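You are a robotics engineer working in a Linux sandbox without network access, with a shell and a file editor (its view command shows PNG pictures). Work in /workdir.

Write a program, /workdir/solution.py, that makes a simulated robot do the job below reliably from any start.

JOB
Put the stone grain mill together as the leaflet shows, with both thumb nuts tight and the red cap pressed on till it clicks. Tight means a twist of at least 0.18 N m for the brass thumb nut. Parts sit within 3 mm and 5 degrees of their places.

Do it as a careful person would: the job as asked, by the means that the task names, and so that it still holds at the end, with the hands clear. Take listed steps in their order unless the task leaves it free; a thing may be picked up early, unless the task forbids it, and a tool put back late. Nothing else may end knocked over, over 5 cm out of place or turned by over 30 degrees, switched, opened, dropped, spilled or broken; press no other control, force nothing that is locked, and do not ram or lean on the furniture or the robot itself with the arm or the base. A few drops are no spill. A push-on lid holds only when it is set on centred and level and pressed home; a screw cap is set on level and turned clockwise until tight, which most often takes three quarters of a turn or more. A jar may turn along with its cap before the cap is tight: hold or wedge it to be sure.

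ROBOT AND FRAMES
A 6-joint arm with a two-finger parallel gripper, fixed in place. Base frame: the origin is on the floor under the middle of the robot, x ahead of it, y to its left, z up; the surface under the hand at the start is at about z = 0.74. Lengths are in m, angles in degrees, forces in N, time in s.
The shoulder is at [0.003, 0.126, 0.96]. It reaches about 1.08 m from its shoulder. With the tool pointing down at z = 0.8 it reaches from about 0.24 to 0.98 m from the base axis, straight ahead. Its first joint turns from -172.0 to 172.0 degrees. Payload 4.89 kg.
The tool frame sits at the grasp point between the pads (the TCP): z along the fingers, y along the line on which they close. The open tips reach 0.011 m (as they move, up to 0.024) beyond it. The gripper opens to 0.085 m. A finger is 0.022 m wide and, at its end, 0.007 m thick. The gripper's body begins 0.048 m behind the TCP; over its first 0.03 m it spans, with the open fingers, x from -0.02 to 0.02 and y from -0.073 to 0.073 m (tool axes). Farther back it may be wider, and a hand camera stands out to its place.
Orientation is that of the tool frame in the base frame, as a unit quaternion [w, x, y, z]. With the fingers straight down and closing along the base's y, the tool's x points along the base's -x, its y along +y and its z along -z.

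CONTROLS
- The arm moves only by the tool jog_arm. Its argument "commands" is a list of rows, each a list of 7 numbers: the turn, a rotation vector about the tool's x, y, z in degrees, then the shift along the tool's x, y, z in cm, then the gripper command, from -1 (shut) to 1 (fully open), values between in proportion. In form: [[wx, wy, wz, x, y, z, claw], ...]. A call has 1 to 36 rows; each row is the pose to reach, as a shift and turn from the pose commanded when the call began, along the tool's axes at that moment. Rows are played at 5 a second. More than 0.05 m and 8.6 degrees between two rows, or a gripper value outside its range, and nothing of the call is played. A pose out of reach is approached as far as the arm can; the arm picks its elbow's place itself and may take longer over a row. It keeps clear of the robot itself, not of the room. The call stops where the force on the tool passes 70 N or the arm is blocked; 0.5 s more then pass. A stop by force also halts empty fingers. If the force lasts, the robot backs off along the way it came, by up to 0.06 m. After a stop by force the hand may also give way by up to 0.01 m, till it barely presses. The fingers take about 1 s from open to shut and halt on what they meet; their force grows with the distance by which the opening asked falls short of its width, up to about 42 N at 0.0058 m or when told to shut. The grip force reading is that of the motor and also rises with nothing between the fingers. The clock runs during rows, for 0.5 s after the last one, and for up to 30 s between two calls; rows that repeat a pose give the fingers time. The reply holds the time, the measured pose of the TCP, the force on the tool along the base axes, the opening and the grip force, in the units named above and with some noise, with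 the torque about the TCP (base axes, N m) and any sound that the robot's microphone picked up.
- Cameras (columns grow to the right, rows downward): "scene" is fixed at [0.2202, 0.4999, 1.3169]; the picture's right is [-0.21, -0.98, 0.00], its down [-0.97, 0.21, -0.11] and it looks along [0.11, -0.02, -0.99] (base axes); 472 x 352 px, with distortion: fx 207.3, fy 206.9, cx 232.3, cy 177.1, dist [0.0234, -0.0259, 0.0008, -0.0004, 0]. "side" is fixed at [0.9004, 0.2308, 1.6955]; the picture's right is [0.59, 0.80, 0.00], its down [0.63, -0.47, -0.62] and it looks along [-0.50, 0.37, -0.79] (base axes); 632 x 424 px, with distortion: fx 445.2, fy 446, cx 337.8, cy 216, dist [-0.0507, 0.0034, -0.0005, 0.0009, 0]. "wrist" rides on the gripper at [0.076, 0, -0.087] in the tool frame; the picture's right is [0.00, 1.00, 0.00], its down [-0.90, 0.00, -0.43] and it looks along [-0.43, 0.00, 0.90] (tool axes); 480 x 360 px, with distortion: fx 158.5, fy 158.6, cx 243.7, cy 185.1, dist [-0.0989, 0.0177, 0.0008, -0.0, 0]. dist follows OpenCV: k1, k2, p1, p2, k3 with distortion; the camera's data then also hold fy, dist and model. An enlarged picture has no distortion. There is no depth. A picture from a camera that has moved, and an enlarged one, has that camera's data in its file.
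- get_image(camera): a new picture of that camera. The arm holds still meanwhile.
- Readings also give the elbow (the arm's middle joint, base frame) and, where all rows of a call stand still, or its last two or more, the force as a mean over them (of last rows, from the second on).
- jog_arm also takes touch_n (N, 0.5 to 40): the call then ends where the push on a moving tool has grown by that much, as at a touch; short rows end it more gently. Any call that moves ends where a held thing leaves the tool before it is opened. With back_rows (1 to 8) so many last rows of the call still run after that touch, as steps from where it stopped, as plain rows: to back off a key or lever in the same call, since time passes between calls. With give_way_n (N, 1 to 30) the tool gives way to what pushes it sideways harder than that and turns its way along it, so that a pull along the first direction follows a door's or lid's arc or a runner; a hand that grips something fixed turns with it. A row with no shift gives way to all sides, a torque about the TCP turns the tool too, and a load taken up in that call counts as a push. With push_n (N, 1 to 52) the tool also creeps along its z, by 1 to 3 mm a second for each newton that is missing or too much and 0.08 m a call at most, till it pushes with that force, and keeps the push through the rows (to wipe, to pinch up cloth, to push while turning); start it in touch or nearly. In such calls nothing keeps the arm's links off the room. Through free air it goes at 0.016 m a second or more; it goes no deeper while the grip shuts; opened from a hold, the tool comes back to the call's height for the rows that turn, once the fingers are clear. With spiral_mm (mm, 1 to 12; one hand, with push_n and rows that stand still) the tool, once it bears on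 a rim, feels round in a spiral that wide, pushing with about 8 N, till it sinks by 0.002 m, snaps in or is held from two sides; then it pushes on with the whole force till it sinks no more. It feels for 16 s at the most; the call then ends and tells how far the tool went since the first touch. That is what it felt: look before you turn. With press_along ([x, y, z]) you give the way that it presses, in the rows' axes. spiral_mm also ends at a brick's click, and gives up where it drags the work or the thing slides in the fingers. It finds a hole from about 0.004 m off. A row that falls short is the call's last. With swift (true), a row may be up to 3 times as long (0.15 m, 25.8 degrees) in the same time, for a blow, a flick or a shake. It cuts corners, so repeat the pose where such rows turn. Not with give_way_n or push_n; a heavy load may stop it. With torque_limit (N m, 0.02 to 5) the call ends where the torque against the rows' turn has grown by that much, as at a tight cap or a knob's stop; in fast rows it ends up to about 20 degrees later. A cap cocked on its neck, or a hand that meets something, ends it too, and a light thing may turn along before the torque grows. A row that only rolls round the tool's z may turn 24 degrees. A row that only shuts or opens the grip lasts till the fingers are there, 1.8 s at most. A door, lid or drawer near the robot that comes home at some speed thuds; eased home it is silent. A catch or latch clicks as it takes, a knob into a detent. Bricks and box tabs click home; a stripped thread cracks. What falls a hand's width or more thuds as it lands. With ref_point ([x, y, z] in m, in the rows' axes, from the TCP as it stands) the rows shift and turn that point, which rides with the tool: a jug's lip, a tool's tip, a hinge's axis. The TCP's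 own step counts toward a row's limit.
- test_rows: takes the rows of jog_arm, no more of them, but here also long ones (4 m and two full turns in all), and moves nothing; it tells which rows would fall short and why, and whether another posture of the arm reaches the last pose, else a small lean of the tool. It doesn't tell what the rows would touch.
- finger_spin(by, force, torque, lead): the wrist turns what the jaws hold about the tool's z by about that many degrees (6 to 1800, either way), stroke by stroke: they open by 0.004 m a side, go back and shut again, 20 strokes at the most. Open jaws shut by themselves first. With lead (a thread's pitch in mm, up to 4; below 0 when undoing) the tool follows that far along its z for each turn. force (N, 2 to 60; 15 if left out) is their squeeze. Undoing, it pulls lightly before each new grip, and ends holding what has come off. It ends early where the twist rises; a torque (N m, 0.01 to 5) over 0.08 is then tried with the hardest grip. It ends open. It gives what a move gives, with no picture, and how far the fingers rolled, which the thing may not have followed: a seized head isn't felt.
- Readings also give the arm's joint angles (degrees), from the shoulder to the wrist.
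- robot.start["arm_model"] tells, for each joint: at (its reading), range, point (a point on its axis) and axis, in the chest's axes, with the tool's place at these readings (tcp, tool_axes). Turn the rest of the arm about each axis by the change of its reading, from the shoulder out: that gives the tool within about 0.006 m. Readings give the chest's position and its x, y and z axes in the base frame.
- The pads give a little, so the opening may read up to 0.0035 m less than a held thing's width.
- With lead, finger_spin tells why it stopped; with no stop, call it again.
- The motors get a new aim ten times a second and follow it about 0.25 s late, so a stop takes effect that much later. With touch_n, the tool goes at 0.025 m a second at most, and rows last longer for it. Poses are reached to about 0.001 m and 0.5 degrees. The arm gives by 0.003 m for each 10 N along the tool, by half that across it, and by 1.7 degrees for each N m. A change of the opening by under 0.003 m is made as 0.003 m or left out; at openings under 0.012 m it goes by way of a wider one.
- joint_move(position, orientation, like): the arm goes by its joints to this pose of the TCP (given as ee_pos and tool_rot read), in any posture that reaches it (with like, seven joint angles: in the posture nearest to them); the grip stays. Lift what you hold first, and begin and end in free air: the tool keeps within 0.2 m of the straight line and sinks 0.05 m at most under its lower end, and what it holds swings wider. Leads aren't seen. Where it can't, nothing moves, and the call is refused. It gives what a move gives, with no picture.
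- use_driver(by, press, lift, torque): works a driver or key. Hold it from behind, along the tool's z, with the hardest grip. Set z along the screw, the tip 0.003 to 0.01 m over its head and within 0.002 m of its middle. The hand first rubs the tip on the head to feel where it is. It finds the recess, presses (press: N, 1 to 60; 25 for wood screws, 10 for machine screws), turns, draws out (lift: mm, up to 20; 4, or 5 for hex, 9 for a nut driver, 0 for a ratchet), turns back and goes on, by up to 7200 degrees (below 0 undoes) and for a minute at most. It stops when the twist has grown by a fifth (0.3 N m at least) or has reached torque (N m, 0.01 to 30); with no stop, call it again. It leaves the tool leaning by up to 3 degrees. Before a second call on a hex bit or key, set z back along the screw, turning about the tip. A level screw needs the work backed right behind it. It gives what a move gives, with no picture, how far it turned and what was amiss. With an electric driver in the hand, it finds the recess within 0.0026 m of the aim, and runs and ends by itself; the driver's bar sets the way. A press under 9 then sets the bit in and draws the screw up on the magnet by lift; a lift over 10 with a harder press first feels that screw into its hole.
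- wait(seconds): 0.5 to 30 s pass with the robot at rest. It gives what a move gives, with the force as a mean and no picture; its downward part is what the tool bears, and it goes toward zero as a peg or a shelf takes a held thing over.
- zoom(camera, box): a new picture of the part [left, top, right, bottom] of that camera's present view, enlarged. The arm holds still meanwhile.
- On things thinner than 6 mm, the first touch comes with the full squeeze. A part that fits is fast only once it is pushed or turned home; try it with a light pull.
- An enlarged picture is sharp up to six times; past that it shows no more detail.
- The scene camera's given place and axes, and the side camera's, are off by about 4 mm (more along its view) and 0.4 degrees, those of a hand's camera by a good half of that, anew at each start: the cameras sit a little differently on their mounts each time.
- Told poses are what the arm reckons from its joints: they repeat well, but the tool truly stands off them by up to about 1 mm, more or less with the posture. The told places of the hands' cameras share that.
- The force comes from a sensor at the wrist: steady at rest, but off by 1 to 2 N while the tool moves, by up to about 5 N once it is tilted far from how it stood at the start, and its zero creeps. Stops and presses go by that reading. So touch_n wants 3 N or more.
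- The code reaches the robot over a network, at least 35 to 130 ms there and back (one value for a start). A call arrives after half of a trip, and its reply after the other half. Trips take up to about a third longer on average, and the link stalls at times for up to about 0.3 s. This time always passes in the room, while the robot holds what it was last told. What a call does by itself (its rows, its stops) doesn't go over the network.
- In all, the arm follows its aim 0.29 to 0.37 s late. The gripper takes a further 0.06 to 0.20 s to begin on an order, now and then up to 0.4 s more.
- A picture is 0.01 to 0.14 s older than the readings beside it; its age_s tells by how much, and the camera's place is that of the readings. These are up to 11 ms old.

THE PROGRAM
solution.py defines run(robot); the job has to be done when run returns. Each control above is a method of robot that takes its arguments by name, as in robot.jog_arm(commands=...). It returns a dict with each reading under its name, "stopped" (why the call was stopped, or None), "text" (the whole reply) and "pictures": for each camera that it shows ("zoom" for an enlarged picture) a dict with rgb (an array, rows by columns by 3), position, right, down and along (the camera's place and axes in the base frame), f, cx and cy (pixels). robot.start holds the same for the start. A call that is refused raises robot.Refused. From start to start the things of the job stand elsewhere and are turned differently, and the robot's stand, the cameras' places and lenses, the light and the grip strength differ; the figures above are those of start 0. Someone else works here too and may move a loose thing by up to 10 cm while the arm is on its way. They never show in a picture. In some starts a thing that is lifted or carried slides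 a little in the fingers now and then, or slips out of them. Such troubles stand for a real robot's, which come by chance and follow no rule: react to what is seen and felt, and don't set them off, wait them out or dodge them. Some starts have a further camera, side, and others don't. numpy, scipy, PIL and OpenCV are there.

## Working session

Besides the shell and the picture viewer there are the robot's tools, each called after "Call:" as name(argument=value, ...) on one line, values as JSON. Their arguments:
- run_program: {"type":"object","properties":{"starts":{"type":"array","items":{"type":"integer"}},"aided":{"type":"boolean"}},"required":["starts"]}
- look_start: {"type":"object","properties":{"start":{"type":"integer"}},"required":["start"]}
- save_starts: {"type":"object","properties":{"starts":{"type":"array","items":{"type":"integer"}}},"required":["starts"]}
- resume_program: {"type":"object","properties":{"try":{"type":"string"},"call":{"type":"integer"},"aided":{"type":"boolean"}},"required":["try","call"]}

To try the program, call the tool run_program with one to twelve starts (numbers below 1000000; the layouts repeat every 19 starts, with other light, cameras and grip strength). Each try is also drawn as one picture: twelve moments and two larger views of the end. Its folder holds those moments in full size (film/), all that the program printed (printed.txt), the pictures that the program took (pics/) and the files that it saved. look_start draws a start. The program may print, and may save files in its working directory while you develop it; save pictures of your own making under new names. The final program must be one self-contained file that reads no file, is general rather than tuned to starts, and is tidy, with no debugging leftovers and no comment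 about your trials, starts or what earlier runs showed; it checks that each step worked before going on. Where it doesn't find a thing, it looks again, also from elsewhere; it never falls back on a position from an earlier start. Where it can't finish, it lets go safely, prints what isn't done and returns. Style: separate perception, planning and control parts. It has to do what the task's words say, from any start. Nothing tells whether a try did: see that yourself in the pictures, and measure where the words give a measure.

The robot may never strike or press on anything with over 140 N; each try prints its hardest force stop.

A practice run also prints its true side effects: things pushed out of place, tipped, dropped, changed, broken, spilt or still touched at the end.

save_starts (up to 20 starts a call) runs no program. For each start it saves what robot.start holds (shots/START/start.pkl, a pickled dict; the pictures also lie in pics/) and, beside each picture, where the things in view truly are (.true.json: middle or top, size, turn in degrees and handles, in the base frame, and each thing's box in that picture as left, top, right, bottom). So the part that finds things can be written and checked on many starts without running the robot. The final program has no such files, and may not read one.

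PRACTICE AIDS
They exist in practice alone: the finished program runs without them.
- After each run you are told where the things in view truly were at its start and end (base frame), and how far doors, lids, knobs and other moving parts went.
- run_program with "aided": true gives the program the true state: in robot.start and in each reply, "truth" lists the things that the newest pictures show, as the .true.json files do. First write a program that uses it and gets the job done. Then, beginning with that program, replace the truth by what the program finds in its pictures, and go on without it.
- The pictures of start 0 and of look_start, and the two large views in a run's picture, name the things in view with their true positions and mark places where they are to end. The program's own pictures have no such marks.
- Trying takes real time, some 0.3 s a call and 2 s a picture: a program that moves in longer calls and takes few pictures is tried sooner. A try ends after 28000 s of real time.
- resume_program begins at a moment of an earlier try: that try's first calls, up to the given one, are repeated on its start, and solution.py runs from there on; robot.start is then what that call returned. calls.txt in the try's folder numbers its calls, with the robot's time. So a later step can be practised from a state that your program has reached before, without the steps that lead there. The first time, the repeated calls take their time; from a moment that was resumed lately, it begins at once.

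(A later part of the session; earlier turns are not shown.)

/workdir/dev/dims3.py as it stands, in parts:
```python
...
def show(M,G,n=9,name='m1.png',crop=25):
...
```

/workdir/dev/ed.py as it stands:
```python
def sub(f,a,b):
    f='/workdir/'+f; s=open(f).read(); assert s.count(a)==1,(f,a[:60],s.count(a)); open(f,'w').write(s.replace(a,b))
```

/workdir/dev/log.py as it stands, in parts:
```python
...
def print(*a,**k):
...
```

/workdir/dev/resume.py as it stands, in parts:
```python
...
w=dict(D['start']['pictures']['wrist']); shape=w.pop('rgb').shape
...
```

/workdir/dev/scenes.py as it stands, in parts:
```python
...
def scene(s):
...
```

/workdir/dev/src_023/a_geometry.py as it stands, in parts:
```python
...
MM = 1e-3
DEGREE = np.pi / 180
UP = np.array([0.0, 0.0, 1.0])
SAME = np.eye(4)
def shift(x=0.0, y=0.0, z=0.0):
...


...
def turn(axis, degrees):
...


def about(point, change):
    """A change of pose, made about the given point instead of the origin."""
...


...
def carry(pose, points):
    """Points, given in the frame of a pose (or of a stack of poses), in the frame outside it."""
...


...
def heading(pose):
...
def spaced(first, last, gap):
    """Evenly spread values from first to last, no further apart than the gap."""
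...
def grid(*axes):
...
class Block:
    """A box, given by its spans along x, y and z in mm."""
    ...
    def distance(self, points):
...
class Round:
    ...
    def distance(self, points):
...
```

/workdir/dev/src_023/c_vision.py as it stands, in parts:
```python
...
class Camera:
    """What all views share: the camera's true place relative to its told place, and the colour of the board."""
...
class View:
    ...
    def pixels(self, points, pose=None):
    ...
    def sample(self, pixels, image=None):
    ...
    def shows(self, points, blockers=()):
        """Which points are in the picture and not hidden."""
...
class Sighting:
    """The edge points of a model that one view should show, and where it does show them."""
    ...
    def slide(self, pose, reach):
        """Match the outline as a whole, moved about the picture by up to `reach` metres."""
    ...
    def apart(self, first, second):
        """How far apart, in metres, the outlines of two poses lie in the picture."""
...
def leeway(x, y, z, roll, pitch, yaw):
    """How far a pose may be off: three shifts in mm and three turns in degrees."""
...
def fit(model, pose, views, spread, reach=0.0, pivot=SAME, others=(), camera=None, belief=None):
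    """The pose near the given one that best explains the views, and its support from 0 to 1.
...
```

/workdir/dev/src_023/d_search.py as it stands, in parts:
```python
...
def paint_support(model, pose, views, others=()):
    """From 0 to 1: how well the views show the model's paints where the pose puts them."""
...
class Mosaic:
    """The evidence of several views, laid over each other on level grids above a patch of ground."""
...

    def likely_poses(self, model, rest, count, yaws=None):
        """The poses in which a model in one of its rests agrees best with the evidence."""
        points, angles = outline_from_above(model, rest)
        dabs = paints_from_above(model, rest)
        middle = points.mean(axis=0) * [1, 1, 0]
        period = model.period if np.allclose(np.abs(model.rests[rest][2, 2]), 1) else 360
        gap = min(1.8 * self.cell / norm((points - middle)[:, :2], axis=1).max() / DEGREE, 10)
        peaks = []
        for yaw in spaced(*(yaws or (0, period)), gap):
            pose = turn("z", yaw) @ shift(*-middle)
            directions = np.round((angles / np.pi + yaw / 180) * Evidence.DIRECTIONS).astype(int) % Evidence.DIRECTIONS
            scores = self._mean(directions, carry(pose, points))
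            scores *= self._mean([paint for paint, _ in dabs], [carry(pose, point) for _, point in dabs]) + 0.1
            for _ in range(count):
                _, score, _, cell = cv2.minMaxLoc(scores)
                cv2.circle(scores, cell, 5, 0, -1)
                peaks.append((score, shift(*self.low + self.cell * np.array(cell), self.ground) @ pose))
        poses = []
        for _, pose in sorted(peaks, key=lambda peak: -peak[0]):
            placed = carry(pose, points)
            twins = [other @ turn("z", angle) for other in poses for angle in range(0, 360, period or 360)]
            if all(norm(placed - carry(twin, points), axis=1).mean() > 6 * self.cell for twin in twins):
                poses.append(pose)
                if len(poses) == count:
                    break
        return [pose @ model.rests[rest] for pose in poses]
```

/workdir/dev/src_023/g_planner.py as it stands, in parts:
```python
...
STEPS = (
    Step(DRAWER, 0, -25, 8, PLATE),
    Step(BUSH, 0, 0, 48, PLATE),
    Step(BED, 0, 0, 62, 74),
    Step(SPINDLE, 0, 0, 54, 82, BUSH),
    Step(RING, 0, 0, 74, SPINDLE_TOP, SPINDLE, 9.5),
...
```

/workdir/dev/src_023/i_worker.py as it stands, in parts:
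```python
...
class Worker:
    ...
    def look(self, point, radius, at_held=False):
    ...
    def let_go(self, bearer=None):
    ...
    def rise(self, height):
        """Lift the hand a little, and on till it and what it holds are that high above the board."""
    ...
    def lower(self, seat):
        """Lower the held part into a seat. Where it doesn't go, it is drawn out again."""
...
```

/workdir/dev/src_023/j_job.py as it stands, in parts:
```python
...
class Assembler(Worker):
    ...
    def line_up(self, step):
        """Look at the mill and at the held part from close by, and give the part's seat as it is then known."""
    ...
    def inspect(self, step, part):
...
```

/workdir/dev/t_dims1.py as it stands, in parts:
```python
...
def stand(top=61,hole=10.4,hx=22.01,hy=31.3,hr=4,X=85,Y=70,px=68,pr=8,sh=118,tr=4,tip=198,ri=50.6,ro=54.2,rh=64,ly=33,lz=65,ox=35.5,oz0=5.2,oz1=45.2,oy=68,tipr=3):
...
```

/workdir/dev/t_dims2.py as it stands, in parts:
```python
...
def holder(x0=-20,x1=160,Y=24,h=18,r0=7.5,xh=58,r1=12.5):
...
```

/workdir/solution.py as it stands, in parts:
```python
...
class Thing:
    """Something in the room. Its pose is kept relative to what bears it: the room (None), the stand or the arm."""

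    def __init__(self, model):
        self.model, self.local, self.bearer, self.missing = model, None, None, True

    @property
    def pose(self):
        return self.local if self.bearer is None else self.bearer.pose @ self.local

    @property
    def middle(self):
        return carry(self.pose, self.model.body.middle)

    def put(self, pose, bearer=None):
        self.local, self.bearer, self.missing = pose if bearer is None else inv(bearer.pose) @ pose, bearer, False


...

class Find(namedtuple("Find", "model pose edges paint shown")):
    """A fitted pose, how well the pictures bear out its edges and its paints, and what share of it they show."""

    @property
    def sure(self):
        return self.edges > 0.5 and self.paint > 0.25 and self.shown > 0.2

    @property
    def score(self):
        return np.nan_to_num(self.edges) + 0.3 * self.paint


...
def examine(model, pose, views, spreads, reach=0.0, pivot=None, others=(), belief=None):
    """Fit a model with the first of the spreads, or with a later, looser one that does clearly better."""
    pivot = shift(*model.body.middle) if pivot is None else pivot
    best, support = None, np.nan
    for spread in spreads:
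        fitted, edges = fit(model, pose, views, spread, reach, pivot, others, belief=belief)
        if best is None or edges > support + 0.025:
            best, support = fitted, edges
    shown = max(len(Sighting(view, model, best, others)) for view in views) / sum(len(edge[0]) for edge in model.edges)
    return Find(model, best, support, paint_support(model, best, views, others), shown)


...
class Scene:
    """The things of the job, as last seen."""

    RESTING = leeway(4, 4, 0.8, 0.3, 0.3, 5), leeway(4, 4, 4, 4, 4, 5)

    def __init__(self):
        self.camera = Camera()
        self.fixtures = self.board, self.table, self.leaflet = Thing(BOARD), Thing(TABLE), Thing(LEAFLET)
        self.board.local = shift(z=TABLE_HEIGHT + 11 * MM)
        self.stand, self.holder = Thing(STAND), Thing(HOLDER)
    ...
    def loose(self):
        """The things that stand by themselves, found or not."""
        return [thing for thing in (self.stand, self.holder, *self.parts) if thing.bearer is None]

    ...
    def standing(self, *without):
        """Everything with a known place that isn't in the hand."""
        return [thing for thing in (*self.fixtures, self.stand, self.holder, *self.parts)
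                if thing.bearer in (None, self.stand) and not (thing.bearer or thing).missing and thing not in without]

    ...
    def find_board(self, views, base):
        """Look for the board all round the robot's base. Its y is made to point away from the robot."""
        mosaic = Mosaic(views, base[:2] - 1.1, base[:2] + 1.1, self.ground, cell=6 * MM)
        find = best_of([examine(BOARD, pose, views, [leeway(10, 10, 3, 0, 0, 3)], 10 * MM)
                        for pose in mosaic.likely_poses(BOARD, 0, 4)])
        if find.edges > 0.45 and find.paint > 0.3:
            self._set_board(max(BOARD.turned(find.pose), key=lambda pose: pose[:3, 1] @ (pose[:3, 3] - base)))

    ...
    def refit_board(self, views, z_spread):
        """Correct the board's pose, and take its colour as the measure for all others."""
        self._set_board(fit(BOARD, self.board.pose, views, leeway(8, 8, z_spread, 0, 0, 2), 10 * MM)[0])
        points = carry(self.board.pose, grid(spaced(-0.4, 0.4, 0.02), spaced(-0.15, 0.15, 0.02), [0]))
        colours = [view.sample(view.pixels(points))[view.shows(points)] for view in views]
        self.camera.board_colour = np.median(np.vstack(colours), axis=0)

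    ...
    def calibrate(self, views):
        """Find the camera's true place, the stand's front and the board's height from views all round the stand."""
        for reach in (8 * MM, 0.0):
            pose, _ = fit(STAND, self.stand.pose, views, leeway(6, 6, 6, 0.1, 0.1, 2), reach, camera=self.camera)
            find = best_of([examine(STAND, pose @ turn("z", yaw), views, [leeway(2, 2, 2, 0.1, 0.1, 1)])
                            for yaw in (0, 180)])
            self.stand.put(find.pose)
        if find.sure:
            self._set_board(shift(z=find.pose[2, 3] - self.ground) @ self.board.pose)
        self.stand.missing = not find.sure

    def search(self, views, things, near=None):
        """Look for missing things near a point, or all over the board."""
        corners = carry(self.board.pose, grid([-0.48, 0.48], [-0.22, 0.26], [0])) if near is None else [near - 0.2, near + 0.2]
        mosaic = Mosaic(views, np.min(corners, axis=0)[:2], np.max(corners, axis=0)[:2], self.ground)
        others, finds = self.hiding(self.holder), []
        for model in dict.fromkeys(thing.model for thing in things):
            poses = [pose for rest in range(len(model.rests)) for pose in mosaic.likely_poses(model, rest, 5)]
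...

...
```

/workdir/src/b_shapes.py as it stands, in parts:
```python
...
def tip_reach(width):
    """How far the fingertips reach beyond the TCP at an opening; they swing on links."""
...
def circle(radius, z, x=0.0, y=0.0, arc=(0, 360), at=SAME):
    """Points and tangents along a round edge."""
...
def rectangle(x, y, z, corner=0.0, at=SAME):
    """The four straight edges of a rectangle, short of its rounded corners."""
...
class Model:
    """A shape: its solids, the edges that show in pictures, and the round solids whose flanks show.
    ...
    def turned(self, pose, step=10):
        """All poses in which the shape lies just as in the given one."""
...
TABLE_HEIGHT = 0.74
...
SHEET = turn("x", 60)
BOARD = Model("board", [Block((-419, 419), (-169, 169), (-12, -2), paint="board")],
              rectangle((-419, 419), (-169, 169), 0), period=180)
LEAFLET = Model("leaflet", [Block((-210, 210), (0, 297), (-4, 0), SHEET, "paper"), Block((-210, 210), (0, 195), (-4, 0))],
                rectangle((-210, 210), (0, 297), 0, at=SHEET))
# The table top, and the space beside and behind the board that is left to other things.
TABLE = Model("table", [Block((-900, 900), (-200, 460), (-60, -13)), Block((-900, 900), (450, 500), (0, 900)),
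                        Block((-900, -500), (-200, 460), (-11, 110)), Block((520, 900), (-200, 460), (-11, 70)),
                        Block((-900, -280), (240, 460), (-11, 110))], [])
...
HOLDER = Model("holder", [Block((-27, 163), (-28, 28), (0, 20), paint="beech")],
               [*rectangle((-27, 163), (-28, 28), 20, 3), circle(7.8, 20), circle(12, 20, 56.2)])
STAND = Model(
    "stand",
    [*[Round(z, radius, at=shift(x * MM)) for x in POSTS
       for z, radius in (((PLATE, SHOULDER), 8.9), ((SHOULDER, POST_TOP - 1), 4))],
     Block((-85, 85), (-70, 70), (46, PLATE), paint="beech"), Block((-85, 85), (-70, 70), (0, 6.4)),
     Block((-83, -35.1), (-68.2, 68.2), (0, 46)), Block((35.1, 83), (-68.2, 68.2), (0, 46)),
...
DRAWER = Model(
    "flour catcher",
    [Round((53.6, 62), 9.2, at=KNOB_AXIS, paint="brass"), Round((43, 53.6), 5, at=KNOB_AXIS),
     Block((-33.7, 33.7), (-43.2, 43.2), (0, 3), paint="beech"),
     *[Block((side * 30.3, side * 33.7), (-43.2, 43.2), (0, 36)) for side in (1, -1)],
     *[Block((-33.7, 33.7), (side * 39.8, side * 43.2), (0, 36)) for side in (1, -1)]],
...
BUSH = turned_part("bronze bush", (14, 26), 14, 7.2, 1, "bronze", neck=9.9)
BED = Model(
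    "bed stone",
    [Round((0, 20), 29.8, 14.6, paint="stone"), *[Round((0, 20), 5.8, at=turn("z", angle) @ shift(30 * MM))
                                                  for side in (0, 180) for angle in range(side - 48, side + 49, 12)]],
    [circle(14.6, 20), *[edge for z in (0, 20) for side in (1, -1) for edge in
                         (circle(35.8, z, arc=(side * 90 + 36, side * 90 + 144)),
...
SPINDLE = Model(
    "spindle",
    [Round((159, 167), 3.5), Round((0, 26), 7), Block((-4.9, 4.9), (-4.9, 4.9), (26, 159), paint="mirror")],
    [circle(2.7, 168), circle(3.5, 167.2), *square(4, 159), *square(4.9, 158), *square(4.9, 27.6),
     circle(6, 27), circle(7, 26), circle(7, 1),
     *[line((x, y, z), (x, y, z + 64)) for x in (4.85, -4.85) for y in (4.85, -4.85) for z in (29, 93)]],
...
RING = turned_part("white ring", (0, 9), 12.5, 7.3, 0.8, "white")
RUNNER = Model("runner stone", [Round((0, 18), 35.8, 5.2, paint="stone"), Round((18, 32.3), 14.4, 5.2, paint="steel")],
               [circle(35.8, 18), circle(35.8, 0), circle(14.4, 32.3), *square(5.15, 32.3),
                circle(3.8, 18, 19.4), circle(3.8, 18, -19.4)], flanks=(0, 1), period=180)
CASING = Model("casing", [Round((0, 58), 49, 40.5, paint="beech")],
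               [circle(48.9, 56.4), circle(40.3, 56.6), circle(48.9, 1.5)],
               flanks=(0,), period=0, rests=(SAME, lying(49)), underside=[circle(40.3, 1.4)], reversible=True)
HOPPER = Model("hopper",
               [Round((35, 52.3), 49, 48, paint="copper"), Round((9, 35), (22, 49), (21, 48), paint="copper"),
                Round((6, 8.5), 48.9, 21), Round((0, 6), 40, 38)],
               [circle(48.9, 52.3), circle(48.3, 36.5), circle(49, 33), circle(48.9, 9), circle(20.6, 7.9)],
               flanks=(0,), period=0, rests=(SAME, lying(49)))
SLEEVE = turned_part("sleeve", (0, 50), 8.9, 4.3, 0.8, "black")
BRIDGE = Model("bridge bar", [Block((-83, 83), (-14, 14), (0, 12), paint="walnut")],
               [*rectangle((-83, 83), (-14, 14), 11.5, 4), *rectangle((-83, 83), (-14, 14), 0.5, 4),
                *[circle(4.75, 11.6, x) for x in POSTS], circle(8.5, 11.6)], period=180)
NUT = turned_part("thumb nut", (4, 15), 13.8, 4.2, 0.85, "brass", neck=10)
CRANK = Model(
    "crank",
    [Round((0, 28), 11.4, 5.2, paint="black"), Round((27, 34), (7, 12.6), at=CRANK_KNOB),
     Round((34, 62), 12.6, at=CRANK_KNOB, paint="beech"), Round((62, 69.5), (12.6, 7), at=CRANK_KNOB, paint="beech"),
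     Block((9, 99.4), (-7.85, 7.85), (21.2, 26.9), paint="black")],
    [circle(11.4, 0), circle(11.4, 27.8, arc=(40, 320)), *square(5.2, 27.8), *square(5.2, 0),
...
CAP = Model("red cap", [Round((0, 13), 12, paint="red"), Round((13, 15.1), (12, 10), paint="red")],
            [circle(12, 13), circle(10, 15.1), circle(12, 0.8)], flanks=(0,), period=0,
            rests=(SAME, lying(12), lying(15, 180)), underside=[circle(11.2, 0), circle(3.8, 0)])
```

```bash
cd /workdir && sed -n '/^tighten/,/^do/p' runs/023_start42/log.txt | cut -c1-200 | head -60; ls runs/023_start42 runs/023_start42/film | head -40
```

```text
tighten ['thumb nut', 'thumb nut'] #480 t=920
    #487 finger [1800, 1.25, 0.28] None at F=[-0.71  0.58 -0.17] T=[-0.11 -0.1   0.03] w=41.6 
      tool z 217.75291837756683 ['fingers rolled: 1110.0']
    #488 finger [1800, 1.25, 0.28] None at F=[-0.62  0.43 -0.21] T=[-0.09 -0.12  0.03] w=41.6 
      tool z 216.25291837756689 ['fingers rolled: 900.0']
    #489 finger [1800, 1.25, 0.28] the twist at the wrist rose to the torque asked for at F=[-0.83  0.74 -0.26] T=[-0.14 -0.07  0.04] w=41.6 
      tool z 216.1529183775669 ['fingers rolled: 151.0']
!!! SETBACK the thumb nut doesn't get tight: the twist at the wrist rose to the torque asked for #490
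tighten ['thumb nut', 'thumb nut'] #491 t=1089
    #496 finger [1800, 1.25, 0.28] the twist at the wrist rose to the torque asked for at F=[-0.7   0.6  -0.21] T=[-0.09 -0.15  0.04] w=41.6 
      tool z 216.9529183775669 ['fingers rolled: 1.0']
!!! SETBACK the thumb nut doesn't get tight: the twist at the wrist rose to the torque asked for #497
tighten ['thumb nut', 'thumb nut'] #498 t=1112
    #505 finger [1800, 1.25, 0.28] the twist at the wrist rose to the torque asked for at F=[ 0.06  0.7  -0.44] T=[-0.12  0.    0.03] w=41.6 
      tool z 217.65291837756683 ['fingers rolled: 323.0']
!!! SETBACK the thumb nut doesn't get tight: the twist at the wrist rose to the torque asked for #506
tighten ['thumb nut', 'thumb nut'] #507 t=1184
    #514 finger [1800, 1.25, 0.28] the twist at the wrist rose to the torque asked for at F=[-0.58  0.69 -0.07] T=[-0.1  -0.09  0.03] w=41.6 
      tool z 217.95291837756693 ['fingers rolled: 0.0']
!!! SETBACK the thumb nut doesn't get tight: the twist at the wrist rose to the torque asked for #515
tighten ['thumb nut', 'thumb nut'] #516 t=1210
    #523 finger [1800, 1.25, 0.28] the twist at the wrist rose to the torque asked for at F=[-0.72  0.1  -0.06] T=[-0.03 -0.12  0.04] w=41.6 
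      tool z 217.45291837756687 ['fingers rolled: 0.0']
!!! SETBACK the thumb nut doesn't get tight: the twist at the wrist rose to the torque asked for #524
tighten ['thumb nut', 'thumb nut'] #525 t=1236
    #529 finger [1800, 1.25, 0.28] the twist at the wrist rose to the torque asked for at F=[-0.14  0.54  0.22] T=[-0.09 -0.06  0.03] w=41.6 
      tool z 218.0529183775669 ['fingers rolled: 1.0']
!!! SETBACK the thumb nut doesn't get tight: the twist at the wrist rose to the torque asked for #530
tighten ['thumb nut', 'thumb nut'] #531 t=1258
    #535 finger [1800, 1.25, 0.28] the twist at the wrist rose to the torque asked for at F=[-0.66  1.14 -0.19] T=[-0.17 -0.15  0.01] w=41.6 
      tool z 218.0529183775669 ['fingers rolled: 322.0']
!!! SETBACK the thumb nut doesn't get tight: the twist at the wrist rose to the torque asked for #536
Traceback (most recent call last):
  File "solution.py", line 1965, in do
    finish(step, self.placed[step])
    ~~~~~~^^^^^^^^^^^^^^^^^^^^^^^^^
  File "solution.py", line 2026, in g
    try: r=f(self,*a,**k)
           ~^^^^^^^^^^^^^
  File "solution.py", line 1922, in tighten
    raise Setback(f"the thumb nut doesn't get tight: {stop}")
<run_path>.Setback: the thumb nut doesn't get tight: the twist at the wrist rose to the torque asked for

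END real 1208 s, cpu 83, sim 1309 s, calls 537
runs/023_start42:
calls.txt
dbg.pkl
film
film.png
log.txt
pics
printed.txt
solution.py

runs/023_start42/film:
00_0s.png
01_45s.png
02_112s.png
03_148s.png
04_218s.png
05_302s.png
06_416s.png
07_579s.png
08_794s.png
09_930s.png
10_1116s.png
11_1309s.png
```

```bash
cd /workdir && python3 - <<'E'
exec(open('dev/ed.py').read())
sub('src/b_shapes.py','[circle(48.9, 52.3), circle(48.3, 36.5), circle(49, 33), circle(48.9, 9), circle(20.6, 7.9)]','[circle(49.05, 51.8), circle(48.3, 36.3), circle(49.05, 31.6), circle(49.1, 9), circle(20.7, 7)]')
E
cat > /tmp/exp.py <<'E'
def experiment(w):
    st=STEPS[-1];part=w.held;arm=w.arm
    seat=w.line_up(st); w.lower(seat)
    def z(): return (inv(w.scene.stand.pose)@part.pose)[2,3]*1e3
    for f in (15,22,30,38):
        arm.slide(-16*MM*UP,MM,touch_n=f); print('press',f,z(),arm.reading['text'].replace('\n',' | '))
        if arm.clicked: break
    w.let_go(w.scene.stand); w.rise(0); w.placed[st]=part; w.inspect(st,part)
E
python3 dev/resume.py 023_start40 574 /tmp/exp.py
```

```text
2118 solution.py
ok
```

Call:
resume_program(try="023_start40", call=574)

```text
start 40: the program ran to its end; ended at 1456 s after 20 calls; force stops 0; side effects: none; picture: runs/025_start40/film.png
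truly, at the start (base frame, m): beech mill stand middle [0.33, 0.57, 0.851], turned 0.0 degrees; bronze bush middle [0.212, 0.545, 0.765], turned -46.0 degrees; flat-sided bed stone middle [0.007, 0.371, 0.762], turned 74.0 degrees; steel spindle middle [-0.008, 0.62, 0.84], turned 0.0 degrees; white spacer ring middle [0.078, 0.37, 0.756], turned -27.0 degrees; round runner stone middle [0.09, 0.505, 0.768], turned 0.0 degrees; beech casing middle [0.532, 0.622, 0.781], turned 107.0 degrees; copper hopper middle [0.711, 0.57, 0.778], turned 43.0 degrees; dark bridge bar middle [0.679, 0.451, 0.758], turned -170.0 degrees; black crank middle [0.12, 0.618, 0.787], turned -74.0 degrees; flour catcher middle [0.32, 0.413, 0.77], turned -58.0 degrees; black sleeve middle [0.21, 0.608, 0.777], turned 65.0 degrees; black sleeve middle [0.417, 0.346, 0.777], turned 15.0 degrees; brass thumb nut middle [0.538, 0.461, 0.759], turned -115.0 degrees; brass thumb nut middle [0.543, 0.36, 0.759], turned 133.0 degrees; red spindle cap middle [0.212, 0.371, 0.759], turned 131.0 degrees
truly, at the end (base frame, m): beech mill stand middle [0.33, 0.57, 0.851], turned 0.0 degrees; bronze bush middle [0.33, 0.57, 0.813], turned -63.0 degrees; flat-sided bed stone middle [0.331, 0.57, 0.824], turned 0.0 degrees; steel spindle middle [0.33, 0.57, 0.89], turned -1.0 degrees; white spacer ring middle [0.33, 0.569, 0.83], turned 164.0 degrees; round runner stone middle [0.33, 0.57, 0.851], turned -1.0 degrees; beech casing middle [0.331, 0.571, 0.843], turned 62.0 degrees; copper hopper middle [0.33, 0.571, 0.892], turned 38.0 degrees; dark bridge bar middle [0.33, 0.57, 0.93], turned 180.0 degrees; black crank middle [0.377, 0.569, 0.969], turned -1.0 degrees; flour catcher middle [0.331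, 0.538, 0.778], turned 0.0 degrees; black sleeve middle [0.262, 0.571, 0.899], turned -134.0 degrees; black sleeve middle [0.398, 0.571, 0.899], turned -133.0 degrees; brass thumb nut middle [0.398, 0.57, 0.943], turned -140.0 degrees; brass thumb nut middle [0.262, 0.57, 0.943], turned 108.0 degrees; red spindle cap middle [0.331, 0.57, 0.973], turned 122.0 degrees
END real 65 s, cpu 3, sim 1456 s, calls 594
```

```bash
cd /workdir && cut -c1-900 runs/025_start40/log.txt
```

```text
    see stand #579 e0.63 p0.65 s0.37 d[ 0.83 -0.12  0.26 -0.08 -0.01  0.04]
    see spindle #579 e0.73 p0.51 s0.25 d[-0.17 -0.08  0.   -0.34  0.18 -0.57]
    see red cap #580 e0.68 p0.39 s0.94 d[ 0.05 -0.11 -0.55  0.69 -0.28  0.03]
SLIDE 0.14 [ 0.6   0.06 -0.5  -0.24  0.7  -0.04]
    in hand d [ 0.2   0.05  0.07 -0.22  0.61 -0.02]
  trim err [0.16 0.22 0.23] [0.19 0.18 0.04]
  LOWER red cap gap -2.6 in stand [  0.35   0.28 214.43] yaw -1.1 tilt 0.3 F [-0.12 -0.58  0.18]
    #585 jog_ar [15] touch at[  1.25   0.89 212.93] F=[ 0.1 -0.3  0.7] T=[ 0.12 -0.03  0.02] w=23.9 
press 15 212.93382804498552 t: 1433.7 | ee_pos: [0.3317, 0.5706, 0.9927] | tool_rot: [-0.001, 0.715, 0.699, -0.005] | ft_force: [0.1, -0.3, 0.7] | ft_torque: [0.12, -0.03, 0.02] | grip_width: 0.0239 | grip_force: 25.0 | joint angles: [52.2, 20.3, 0.0, 88.0, 107.7, 89.8, 143.6] | elbow: [0.145, 0.1211, 1.3589] | joints allow a turn about the tool's z of: [30.0, -310.0] | chest position: [-0.0, 0.0001, 0.9601] | chest axes: [[1.0, 0.0, 0.0], [0.0, 1.0, 0.0], [0.0, 0.0, 1.0]] | heard: snap | stopped in row 11: the force on the tool changed by as much as was asked; the commanded pose now lies on the row's line, as far along as the tool got
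  SHORT 586 18 [ -0.06  -0.29 -10.4   -0.32   0.33  -0.  ] t: 1437.9 | ee_pos: [0.3315, 0.5706, 0.9871] | tool_rot: [-0.001, 0.715, 0.699, -0.001] | ft_force: [-2.4, -1.0, 21.5] | mean force: [-2.56, -1.16, 21.74] | ft_torque: [0.02, 0.0, 0.04] | grip_width: 0.0235 | grip_force: 25.7 | joint angles: [52.2, 20.4, 0.0, 88.8, 109.1, 89.9, 143.5] | elbow: [0.1451, 0.122, 1.3577] | joints allow a turn about the tool's z of: [30.0, -310.0] | chest position: [-0.0003, -0.0003, 0.9601] | chest axes: [[1.0, 0.0, 0.0003], [0.0, 1.0, 0.0004], [-0.0003, -0.0004, 1.0]]
press 22 207.33361665276584 t: 1437.9 | ee_pos: [0.3315, 0.5706, 0.9871] | tool_rot: [-0.001, 0.715, 0.699, -0.001] | ft_force: [-2.4, -1.0, 21.5] | mean force: [-2.56, -1.16, 21.74] | ft_torque: [0.02, 0.0, 0.04] | grip_width: 0.0235 | grip_force: 25.7 | joint angles: [52.2, 20.4, 0.0, 88.8, 109.1, 89.9, 143.5] | elbow: [0.1451, 0.122, 1.3577] | joints allow a turn about the tool's z of: [30.0, -310.0] | chest position: [-0.0003, -0.0003, 0.9601] | chest axes: [[1.0, 0.0, 0.0003], [0.0, 1.0, 0.0004], [-0.0003, -0.0004, 1.0]]
    #587 jog_ar [30] touch at[  1.2    1.14 207.23] F=[-1.1 -0.9  3.5] T=[ 0.18 -0.22  0.05] w=23.5 
press 30 207.23422900190357 t: 1441.9 | ee_pos: [0.3315, 0.5707, 0.987] | tool_rot: [0.003, 0.715, 0.7, 0.002] | ft_force: [-1.1, -0.9, 3.5] | ft_torque: [0.18, -0.22, 0.05] | grip_width: 0.0235 | grip_force: 25.5 | joint angles: [52.4, 20.4, 0.0, 89.0, 109.4, 90.4, 143.7] | elbow: [0.1451, 0.122, 1.3577] | joints allow a turn about the tool's z of: [30.0, -310.0] | chest position: [-0.0001, -0.0, 0.9601] | chest axes: [[1.0, 0.0, 0.0001], [0.0, 1.0, 0.0001], [-0.0001, -0.0001, 1.0]] | stopped in row 17: the force on the tool changed by as much as was asked; the commanded pose now lies on the row's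 line, as far along as the tool got
  SHORT 588 19 [ -0.02   0.21 -15.8   -0.    -0.16  -0.  ] t: 1446.3 | ee_pos: [0.3316, 0.5707, 0.9868] | tool_rot: [0.004, 0.715, 0.7, 0.001] | ft_force: [-2.5, -1.8, 35.2] | mean force: [-2.69, -1.98, 35.06] | ft_torque: [-0.03, -0.28, 0.07] | grip_width: 0.0235 | grip_force: 25.7 | joint angles: [52.5, 20.5, 0.0, 88.8, 109.4, 90.4, 143.6] | elbow: [0.1451, 0.122, 1.3577] | joints allow a turn about the tool's z of: [30.0, -310.0] | chest position: [-0.0006, -0.0005, 0.9601] | chest axes: [[1.0, 0.0, 0.0005], [0.0, 1.0, 0.0007], [-0.0005, -0.0007, 1.0]]
press 38 207.0339390915813 t: 1446.3 | ee_pos: [0.3316, 0.5707, 0.9868] | tool_rot: [0.004, 0.715, 0.7, 0.001] | ft_force: [-2.5, -1.8, 35.2] | mean force: [-2.69, -1.98, 35.06] | ft_torque: [-0.03, -0.28, 0.07] | grip_width: 0.0235 | grip_force: 25.7 | joint angles: [52.5, 20.5, 0.0, 88.8, 109.4, 90.4, 143.6] | elbow: [0.1451, 0.122, 1.3577] | joints allow a turn about the tool's z of: [30.0, -310.0] | chest position: [-0.0006, -0.0005, 0.9601] | chest axes: [[1.0, 0.0, 0.0005], [0.0, 1.0, 0.0007], [-0.0005, -0.0007, 1.0]]
  SHORT 589 5 [  0.08   0.01 -16.    -0.    -0.16  -0.08] t: 1449.2 | ee_pos: [0.3314, 0.5708, 0.987] | tool_rot: [0.004, 0.714, 0.7, 0.001] | ft_force: [-0.4, 0.2, -0.4] | mean force: [-0.59, -0.1, -0.39] | ft_torque: [-0.02, -0.04, 0.03] | grip_width: 0.0328 | grip_force: 0.0 | joint angles: [52.5, 20.4, 0.0, 88.9, 109.4, 90.4, 143.6] | elbow: [0.1438, 0.122, 1.358] | joints allow a turn about the tool's z of: [30.0, -310.0] | chest position: [0.0001, 0.0001, 0.9602] | chest axes: [[1.0, 0.0, 0.0], [0.0, 1.0, 0.0], [0.0, 0.0, 1.0]]
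  SHORT 590 6 [-0.32  0.29 17.    0.81 -0.5   0.48] t: 1451.1 | ee_pos: [0.3318, 0.5704, 1.02] | tool_rot: [0.002, 0.717, 0.697, -0.007] | ft_force: [-0.1, -0.2, -0.9] | mean force: [-0.36, -0.35, -0.88] | ft_torque: [0.05, 0.0, 0.01] | grip_width: 0.0323 | grip_force: 0.0 | joint angles: [52.3, 19.4, 0.0, 85.0, 103.6, 90.1, 143.9] | elbow: [0.1411, 0.1158, 1.3608] | joints allow a turn about the tool's z of: [30.0, -310.0] | chest position: [0.0001, 0.0001, 0.9602] | chest axes: [[1.0, 0.0, 0.0], [0.0, 1.0, 0.0], [0.0, 0.0, 1.0]]
inspect ['red cap', 'red cap'] #590 t=1451
    see red cap #594 e0.68 p0.68 s0.94 d[ 0.28 -0.92  5.55 -0.27  1.43  0.79]
END real 65 s, cpu 3, sim 1456 s, calls 594
```

View /workdir/runs/025_start40/film.png

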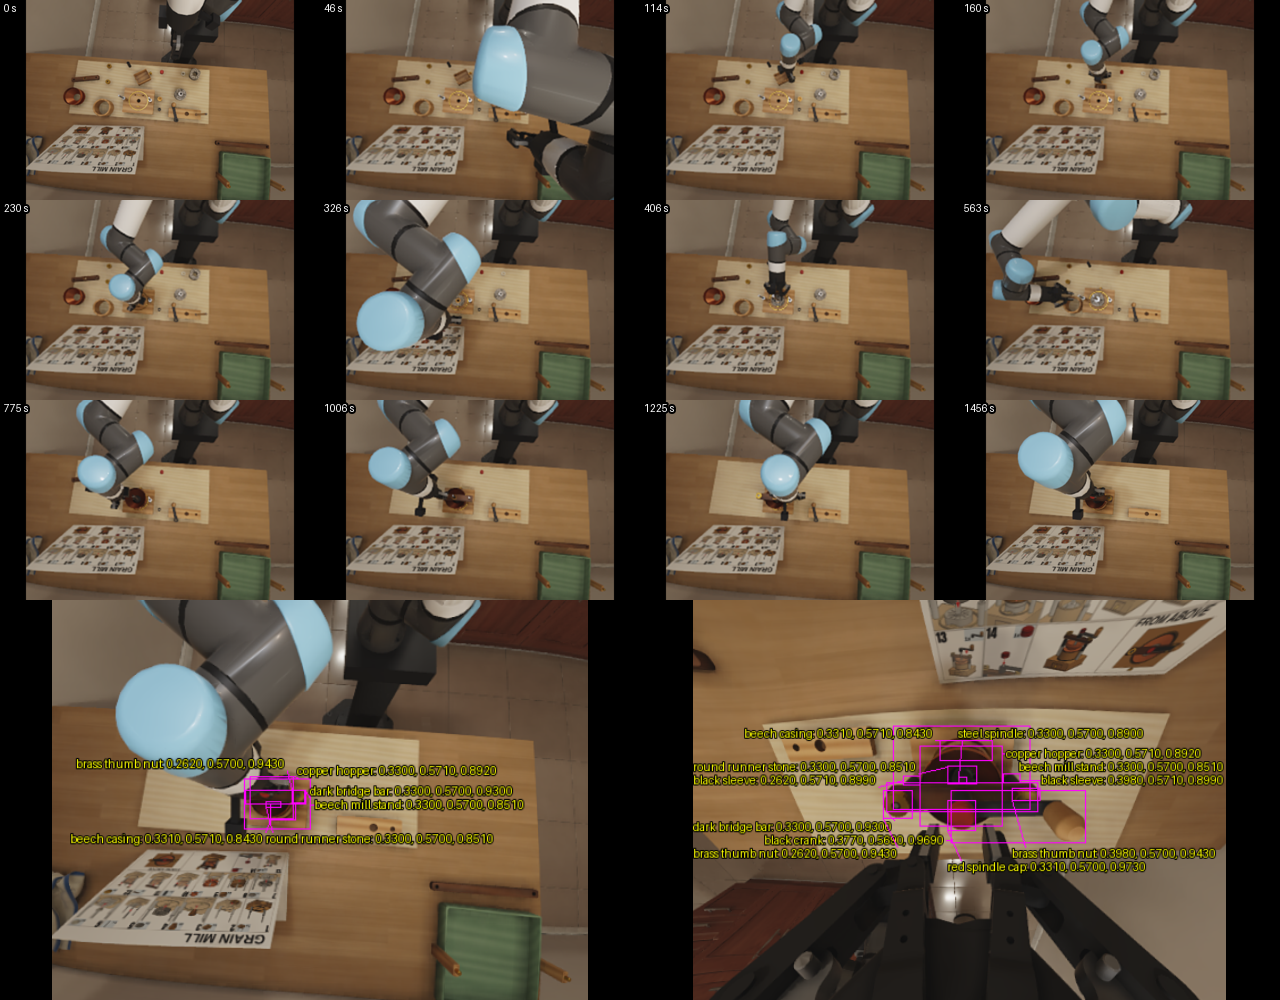

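```bash
cd /workdir
python3 - <<'E'
exec(open('dev/ed.py').read())
sub('src/d_search.py','''    def likely_poses(self, model, rest, count, yaws=None):
        """The poses in which a model in one of its rests agrees best with the evidence."""''','''    def likely_poses(self, model, rest, count, yaws=None, lift=0.0):
        """The poses in which a model in one of its rests, `lift` above the ground, agrees best with the evidence."""''')
sub('src/d_search.py','''pose = turn("z", yaw) @ shift(*-middle)''','''pose = turn("z", yaw) @ shift(*lift * UP - middle)''')
sub('src/d_search.py','''            twins = [other @ turn("z", angle) for other in poses for angle in range(0, 360, period or 360)]''','''            twins = [other @ turn("z", angle) for other in poses for angle in range(0, 360, period or 360)]''')
sub('src/b_shapes.py','''LEAFLET = Model("leaflet", [Block((-210, 210), (0, 297), (-4, 0), SHEET, "paper"), Block((-210, 210), (0, 195), (-4, 0))],
                rectangle((-210, 210), (0, 297), 0, at=SHEET))''','''LEAFLET = Model("leaflet",
                [Block((-210, 210), (0, 297), (-4, 0), SHEET, "paper"), Block((-210, 210), (0, 195), (-4, 0))],
                rectangle((-210, 210), (0, 297), 0, at=SHEET))''')
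E
cat > src/e_scene.py <<'E'
# ======================================================================================
# Perception: what stands where
# ======================================================================================

class Thing:
    """Something in the room. Its pose is kept relative to what bears it: the room (None), the stand or the arm.

    A missing thing keeps the pose in which it was last known. One that has tumbled may lie anyhow.
    """

    def __init__(self, model):
        self.model, self.local, self.bearer, self.missing, self.tumbled = model, None, None, True, False

    @property
    def pose(self):
        return self.local if self.bearer is None else self.bearer.pose @ self.local

    @property
    def middle(self):
        return carry(self.pose, self.model.body.middle)

    @property
    def skin(self):
        return carry(self.pose, self.model.body.skin(6 * MM))

    def put(self, pose, bearer=None):
        self.local, self.bearer, self.missing = pose if bearer is None else inv(bearer.pose) @ pose, bearer, False

    def lose(self):
        self.put(self.pose)
        self.missing, self.tumbled = True, self.model is not STAND


def solids_of(things):
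    return [(thing.model.body, thing.pose) for thing in things]


class Find(namedtuple("Find", "model pose edges paint shown")):
    """A fitted pose, how well the pictures bear out its edges and its paints, and what share of it they show."""

    @property
    def sure(self):
        return self.edges > 0.5 and self.paint > 0.25 and self.shown > (0.1 if self.model is STAND else 0.2)

    @property
    def score(self):
        return np.nan_to_num(self.edges) + 0.3 * self.paint


def best_of(finds):
    return max(finds, key=lambda find: find.score)


def level_pivot(model, pose):
    """The frame in the middle of a model that has the room's axes."""
    return inv(pose) @ shift(*carry(pose, model.body.middle))


def examine(model, pose, views, spreads, reach=0.0, pivot=None, others=()):
    """Fit a model with the first of the spreads, or with a later, looser one that does clearly better."""
    pivot = level_pivot(model, pose) if pivot is None else pivot
    best, support = None, np.nan
    for spread in spreads:
        fitted, edges = fit(model, pose, views, spread, reach, pivot, others)
        if best is None or edges > support + 0.025:
            best, support = fitted, edges
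    shown = max(len(Sighting(view, model, best, others)) for view in views) / sum(len(edge[0]) for edge in model.edges)
    return Find(model, best, support, paint_support(model, best, views, others), shown)


def improve(find, views, spread, changes, pivot=None, others=()):
    """Fit anew after each of some changes to a find's pose, for as long as one of them does clearly better."""
    for _ in range(3):
        frame = level_pivot(find.model, find.pose) if pivot is None else pivot
        best = best_of([examine(find.model, find.pose @ frame @ change @ inv(frame), views, [spread], 3 * MM, pivot,
                                others) for change in changes])
        if best.score < find.score + 0.02 or best.shown < 0.6 * find.shown:
            break
        find = best
    return find


class Grip:
    """Keeps track of how a part sits between the pads, where it may slide and swing."""

    FREE, CLOSE = leeway(2, 0.7, 4, 1, 5, 1), leeway(0.7, 0.7, 0.3, 0.4, 0.5, 0.7)
    SLIDES = [*[shift(z=z * MM) for z in (3, 7, 12)], *[turn("y", angle) for angle in (5, -5, 12, -12, 20, -20)]]

    def __init__(self, thing, tool, width):
        self.thing, self.seen, self.edges = thing, None, 0.0
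        self.pinch = shift(z=tip_reach(width) - 5 * MM) @ turn("y", np.arcsin(-tool[2, 0]) / DEGREE)

    @property
    def sights(self):
        """The (point, radius) balls that have to be pictured."""
        if self.thing.model is SPINDLE:
            return [(carry(self.thing.pose, z * MM * UP), 30 * MM) for z in (14, 155)]
        return [(self.thing.middle, self.thing.model.body.radius + 10 * MM)]

    def update(self, views, others):
        """Correct the part's pose; whether it has slid since the last look. If it isn't seen, it has tumbled."""
        thing, pivot = self.thing, inv(self.thing.local) @ self.pinch
        tool, slid = thing.bearer.pose, False
        find = examine(thing.model, thing.pose, views, [self.FREE], 6 * MM, pivot, others)
        if not find.edges > max(0.52, self.edges - 0.06):
            find = improve(find, views, self.FREE, self.SLIDES, pivot, others)
        thing.tumbled = not find.edges > 0.4
        if thing.tumbled:
            return True
        if self.seen is not None:
            sightings = [Sighting(view, thing.model, find.pose) for view in views]
            slid = any(len(seen) and seen.apart(find.pose, tool @ self.seen) > 0.9 * MM for seen in sightings)
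        if slid:
            thing.local = inv(tool) @ find.pose @ inv(self.seen) @ thing.local
        self.seen, self.edges = inv(tool) @ find.pose, find.edges
        thing.put(fit(thing.model, thing.pose, views, self.CLOSE, 2 * MM, pivot, others)[0], thing.bearer)
        return slid


class Scene:
    """The things of the job, as last seen."""

    RESTING = leeway(4, 4, 0.8, 0.3, 0.3, 5), leeway(4, 4, 4, 4, 4, 5)
    TWISTS = [turn("z", 4), turn("z", -4)]
    TILTS = [*[turn(axis, angle) for axis in "xy" for angle in (12, -12)], shift(z=6 * MM), shift(z=-6 * MM), *TWISTS]
    # Turns by which a part may be mistaken from afar.
    LOOKALIKES = {SPINDLE: (22, 45, 67), RUNNER: range(15, 180, 15)}
    # Heights above the board, in mm, at which a fallen part is looked for: anywhere, and on the mill.
    LOW_LIFTS, HIGH_LIFTS = (0, -12, 10, 20, 32), (62, 72, 82, 101, 120, 132, 146, 166, 184)

    def __init__(self):
        self.camera = Camera()
        self.fixtures = self.board, self.table, self.leaflet = Thing(BOARD), Thing(TABLE), Thing(LEAFLET)
        self.board.local = shift(z=TABLE_HEIGHT + 11 * MM)
        self.stand, self.holder = Thing(STAND), Thing(HOLDER)
        self.parts = [Thing(model) for model in (DRAWER, BUSH, BED, SPINDLE, RING, RUNNER, CASING, HOPPER,
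                                                 SLEEVE, SLEEVE, BRIDGE, NUT, NUT, CRANK, CAP)]
        self.drawer = self.parts[0]

    @property
    def ground(self):
        return self.board.pose[2, 3]

    @property
    def loose(self):
        """The things that stand by themselves, found or not."""
        return [thing for thing in (self.stand, self.holder, *self.parts) if thing.bearer is None]

    @property
    def missing(self):
        return [thing for thing in self.loose if thing.missing]

    @property
    def mill(self):
        return [self.stand, *[part for part in self.parts if part.bearer is self.stand]]

    def fitted(self, model):
        return next(thing for thing in self.mill if thing.model is model)

    def standing(self, *without):
        """Everything with a known place that isn't in the hand."""
        return [thing for thing in (*self.fixtures, self.stand, self.holder, *self.parts)
                if thing.bearer in (None, self.stand) and not (thing.bearer or thing).missing and thing not in without]

    def hiding(self, *without):
        return solids_of(self.standing(self.board, self.table, *without))

    def find_board(self, views, base):
        """Look for the board all round the robot's base. Its y is made to point away from the robot."""
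        mosaic = Mosaic(views, base[:2] - 1.1, base[:2] + 1.1, self.ground, cell=6 * MM)
        find = best_of([examine(BOARD, pose, views, [leeway(10, 10, 3, 0, 0, 3)], 10 * MM)
                        for pose in mosaic.likely_poses(BOARD, 0, 4)])
        if find.edges > 0.45 and find.paint > 0.3:
            self._set_board(max(BOARD.turned(find.pose), key=lambda pose: pose[:3, 1] @ (pose[:3, 3] - base)))

    def _set_board(self, pose):
        self.board.put(pose)
        self.table.put(pose)

    def refit_board(self, views, z_spread):
        """Correct the board's pose, and take its colour as the measure for all others."""
        self._set_board(fit(BOARD, self.board.pose, views, leeway(8, 8, z_spread, 0, 0, 2), 10 * MM)[0])
        points = carry(self.board.pose, grid(spaced(-0.4, 0.4, 0.02), spaced(-0.15, 0.15, 0.02), [0]))
        colours = [view.sample(view.pixels(points))[view.shows(points)] for view in views]
        self.camera.board_colour = np.median(np.vstack(colours), axis=0)

    def find_leaflet(self, views):
        behind, yaw = carry(self.board.pose, np.array([0, 0.3, -7 * MM])), heading(self.board.pose)
        mosaic = Mosaic(views, behind[:2] - 0.7, behind[:2] + 0.7, behind[2], cell=5 * MM)
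        find = best_of([examine(LEAFLET, pose, views, [leeway(12, 12, 2, 0, 0, 5)], 15 * MM)
                        for pose in mosaic.likely_poses(LEAFLET, 0, 12, (yaw - 40, yaw + 40))])
        if find.edges > 0.6:
            self.leaflet.put(find.pose)

    def calibrate(self, views):
        """Find the camera's true place, the stand's front and the board's height from views all round the stand."""
        for reach in (8 * MM, 0.0):
            pose, _ = fit(STAND, self.stand.pose, views, leeway(6, 6, 6, 0.1, 0.1, 2), reach, camera=self.camera)
            find = best_of([examine(STAND, pose @ turn("z", yaw), views, [leeway(2, 2, 2, 0.1, 0.1, 1)])
                            for yaw in (0, 180)])
            self.stand.put(find.pose)
        if find.sure:
            self._set_board(shift(z=find.pose[2, 3] - self.ground) @ self.board.pose)
        self.stand.missing = not find.sure

    def search(self, views, things, near=None):
        """Look for missing things near a point, or all over the board."""
        corners = carry(self.board.pose, grid([-0.5, 0.5], [-0.22, 0.3], [0])) if near is None else [near]
        margin = 0.0 if near is None else 0.22
        patches = [(np.min(corners, axis=0) - margin, np.max(corners, axis=0) + margin, self.LOW_LIFTS)]
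        if not self.stand.missing and any(thing.tumbled for thing in things):
            patches.append((self.stand.middle - 0.12, self.stand.middle + 0.12, self.HIGH_LIFTS))
        mosaics = [(Mosaic(views, low[:2], high[:2], self.ground), lifts) for low, high, lifts in patches]
        kinds = {thing.model: thing for thing in sorted(things, key=lambda thing: thing.tumbled)}
        finds = [find for thing in kinds.values() for find in self._finds(thing, self._guesses(thing, mosaics), views)]
        for find in sorted(finds, key=lambda find: -find.score):
            wanted = [thing for thing in things if thing.missing and thing.model is find.model]
            if wanted and find.sure and self._is_possible(find):
                wanted[0].put(find.pose)

    def _guesses(self, thing, mosaics):
        """Poses in which a missing thing may be: where the mosaics suggest it, and where it was or has fallen."""
        model, poses = thing.model, []
        rests = range(len(model.rests)) if thing.tumbled or model is CRANK else [0]
        if model is SPINDLE and not self.holder.missing:
            poses += [self.holder.pose @ shift(z=4 * MM) @ turn("z", yaw) for yaw in (0, *self.LOOKALIKES[SPINDLE])]
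        if thing.tumbled:
            poses += [pose for mosaic, lifts in mosaics for lift in lifts for rest in rests
                      for pose in mosaic.likely_poses(model, rest, 2 if lift else 5, lift=lift * MM)]
        elif not poses:
            poses += [pose for rest in rests for pose in mosaics[0][0].likely_poses(model, rest, 5)]
        if thing.local is None:
            return poses
        if model is STAND:
            poses = [pose @ turn("z", 180 * (pose[:3, 0] @ thing.pose[:3, 0] < 0)) for pose in poses]
        heights = spaced(0, 0.23, 6 * MM) + self.ground - thing.pose[2, 3] if thing.tumbled else [0]
        return poses + [shift(z=height) @ thing.pose for height in heights]

    def _finds(self, thing, poses, views):
        def hiding(pose):
            borne = [(part.model.body, pose @ part.local) for part in self.parts if part.bearer is thing]
            return borne + self.hiding(self.holder)

        finds = [examine(thing.model, pose, views, self.RESTING, 4 * MM, others=hiding(pose)) for pose in poses]
        if thing.tumbled:
            likely = sorted((find for find in finds if find.shown > 0.2 and self._is_possible(find, 8 * MM)),
                            key=lambda find: -find.score)[:4]
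            finds += [improve(find, views, self.RESTING[1], self.TILTS, others=hiding(None)) for find in likely]
        return finds

    def _is_possible(self, find, slack=0.0):
        """Whether a find rests on something and is clear of what is known; the holder's holes may take a part."""
        points = carry(find.pose, find.model.body.skin(5 * MM))
        gaps = {thing: thing.model.body.distance(points, 0.02, thing.pose) for thing in self.standing()}
        solid = self.standing(self.board, self.table, *[self.holder] * (find.model in (SPINDLE, CRANK)))
        return min(gap.min() for gap in gaps.values()) < 7 * MM + slack and all(
            np.mean(gaps[thing] < -slack) < 0.03 and norm(thing.middle - points.mean(axis=0)) > 8 * MM
            for thing in solid)

    def confirm(self, thing, views):
        """Correct the pose of a loose thing from close views; it counts as missing if they don't show it there."""
        model, others = thing.model, self.hiding(thing, self.holder)
        turns = [about(model.body.middle, turn("z", yaw)) for yaw in self.LOOKALIKES.get(model, ())]
        turns += [model.flip] if thing.tumbled and model in (BUSH, NUT, CAP) else []
        find = examine(model, thing.pose, views, self.RESTING, 6 * MM, others=others)
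        if thing.tumbled or not find.edges > 0.56:
            find = improve(find, views, self.RESTING[1], self.TILTS if thing.tumbled else self.TWISTS, others=others)
        find = best_of([find, *[examine(model, find.pose @ change, views, self.RESTING, others=others)
                                for change in turns]])
        thing.missing = not (find.edges > 0.5 and find.paint > 0.1)
        if not thing.missing:
            thing.put(find.pose)
        return not thing.missing

    def review(self, view, around):
        """Whether the view bears out the loose things near a point; those that it should show and doesn't go missing."""
        near = [thing for thing in self.loose
                if not thing.missing and norm((thing.middle - around)[:2]) < 0.22 and thing is not self.holder]
        for thing in near:
            find = examine(thing.model, thing.pose, [view], [leeway(2, 2, 1, 0.3, 0.3, 2)], 3 * MM,
                           others=self.hiding(thing, self.holder))
            thing.missing = find.shown > (0.15 if thing is self.stand else 0.4) and find.score < 0.42
        return not any(thing.missing for thing in near)

    def confirm_stand(self, wide, close):
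        """Correct the stand's pose from a wide view and close ones; it counts as missing if they don't show it."""
        stand, spread = self.stand, leeway(3, 3, 0.5, 0.05, 0.05, 2)
        level, others = shift(*stand.pose[:2, 3], self.ground) @ turn("z", heading(stand.pose)), self.hiding(stand)
        find = examine(STAND, level, [wide, *close], [spread], others=others)
        if not find.edges > 0.56:
            rough = examine(STAND, level, [wide], [leeway(6, 6, 0.5, 0.05, 0.05, 4)], 12 * MM, others=others)
            find = best_of([find, examine(STAND, rough.pose, [wide, *close], [spread], others=others)])
            find = improve(find, [wide, *close], spread, self.TWISTS, others=others)
        stand.missing = not find.edges > 0.4
        if not stand.missing:
            stand.put(find.pose)
        return not stand.missing

    def refine_guide(self, part, views):
        """Correct the pose of a fitted part within the play that it has."""
        spread = leeway(0.6, 0.6, 0.5, 0.3, 0.3, 4) if part.model is SPINDLE else leeway(0.7, 0.7, 0.5, 0.1, 0.1, 0)
        find = examine(part.model, part.pose, views, [spread], 4 * MM, SAME, self.hiding(part))
        if find.edges > 0.4:
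            part.put(find.pose, self.stand)

    def find_fitted(self, part, views, offsets):
        """The best fit for a part on the mill, which is tried as it was left and shifted by each of the offsets."""
        spread, others = leeway(1.5, 1.5, 2, 1, 1, 2), self.hiding(part)
        find = examine(part.model, part.pose, views, [spread], 3 * MM, others=others)
        return improve(find, views, spread, [shift(*offset) for offset in offsets], others=others)


E
```

```text
(no output)
```

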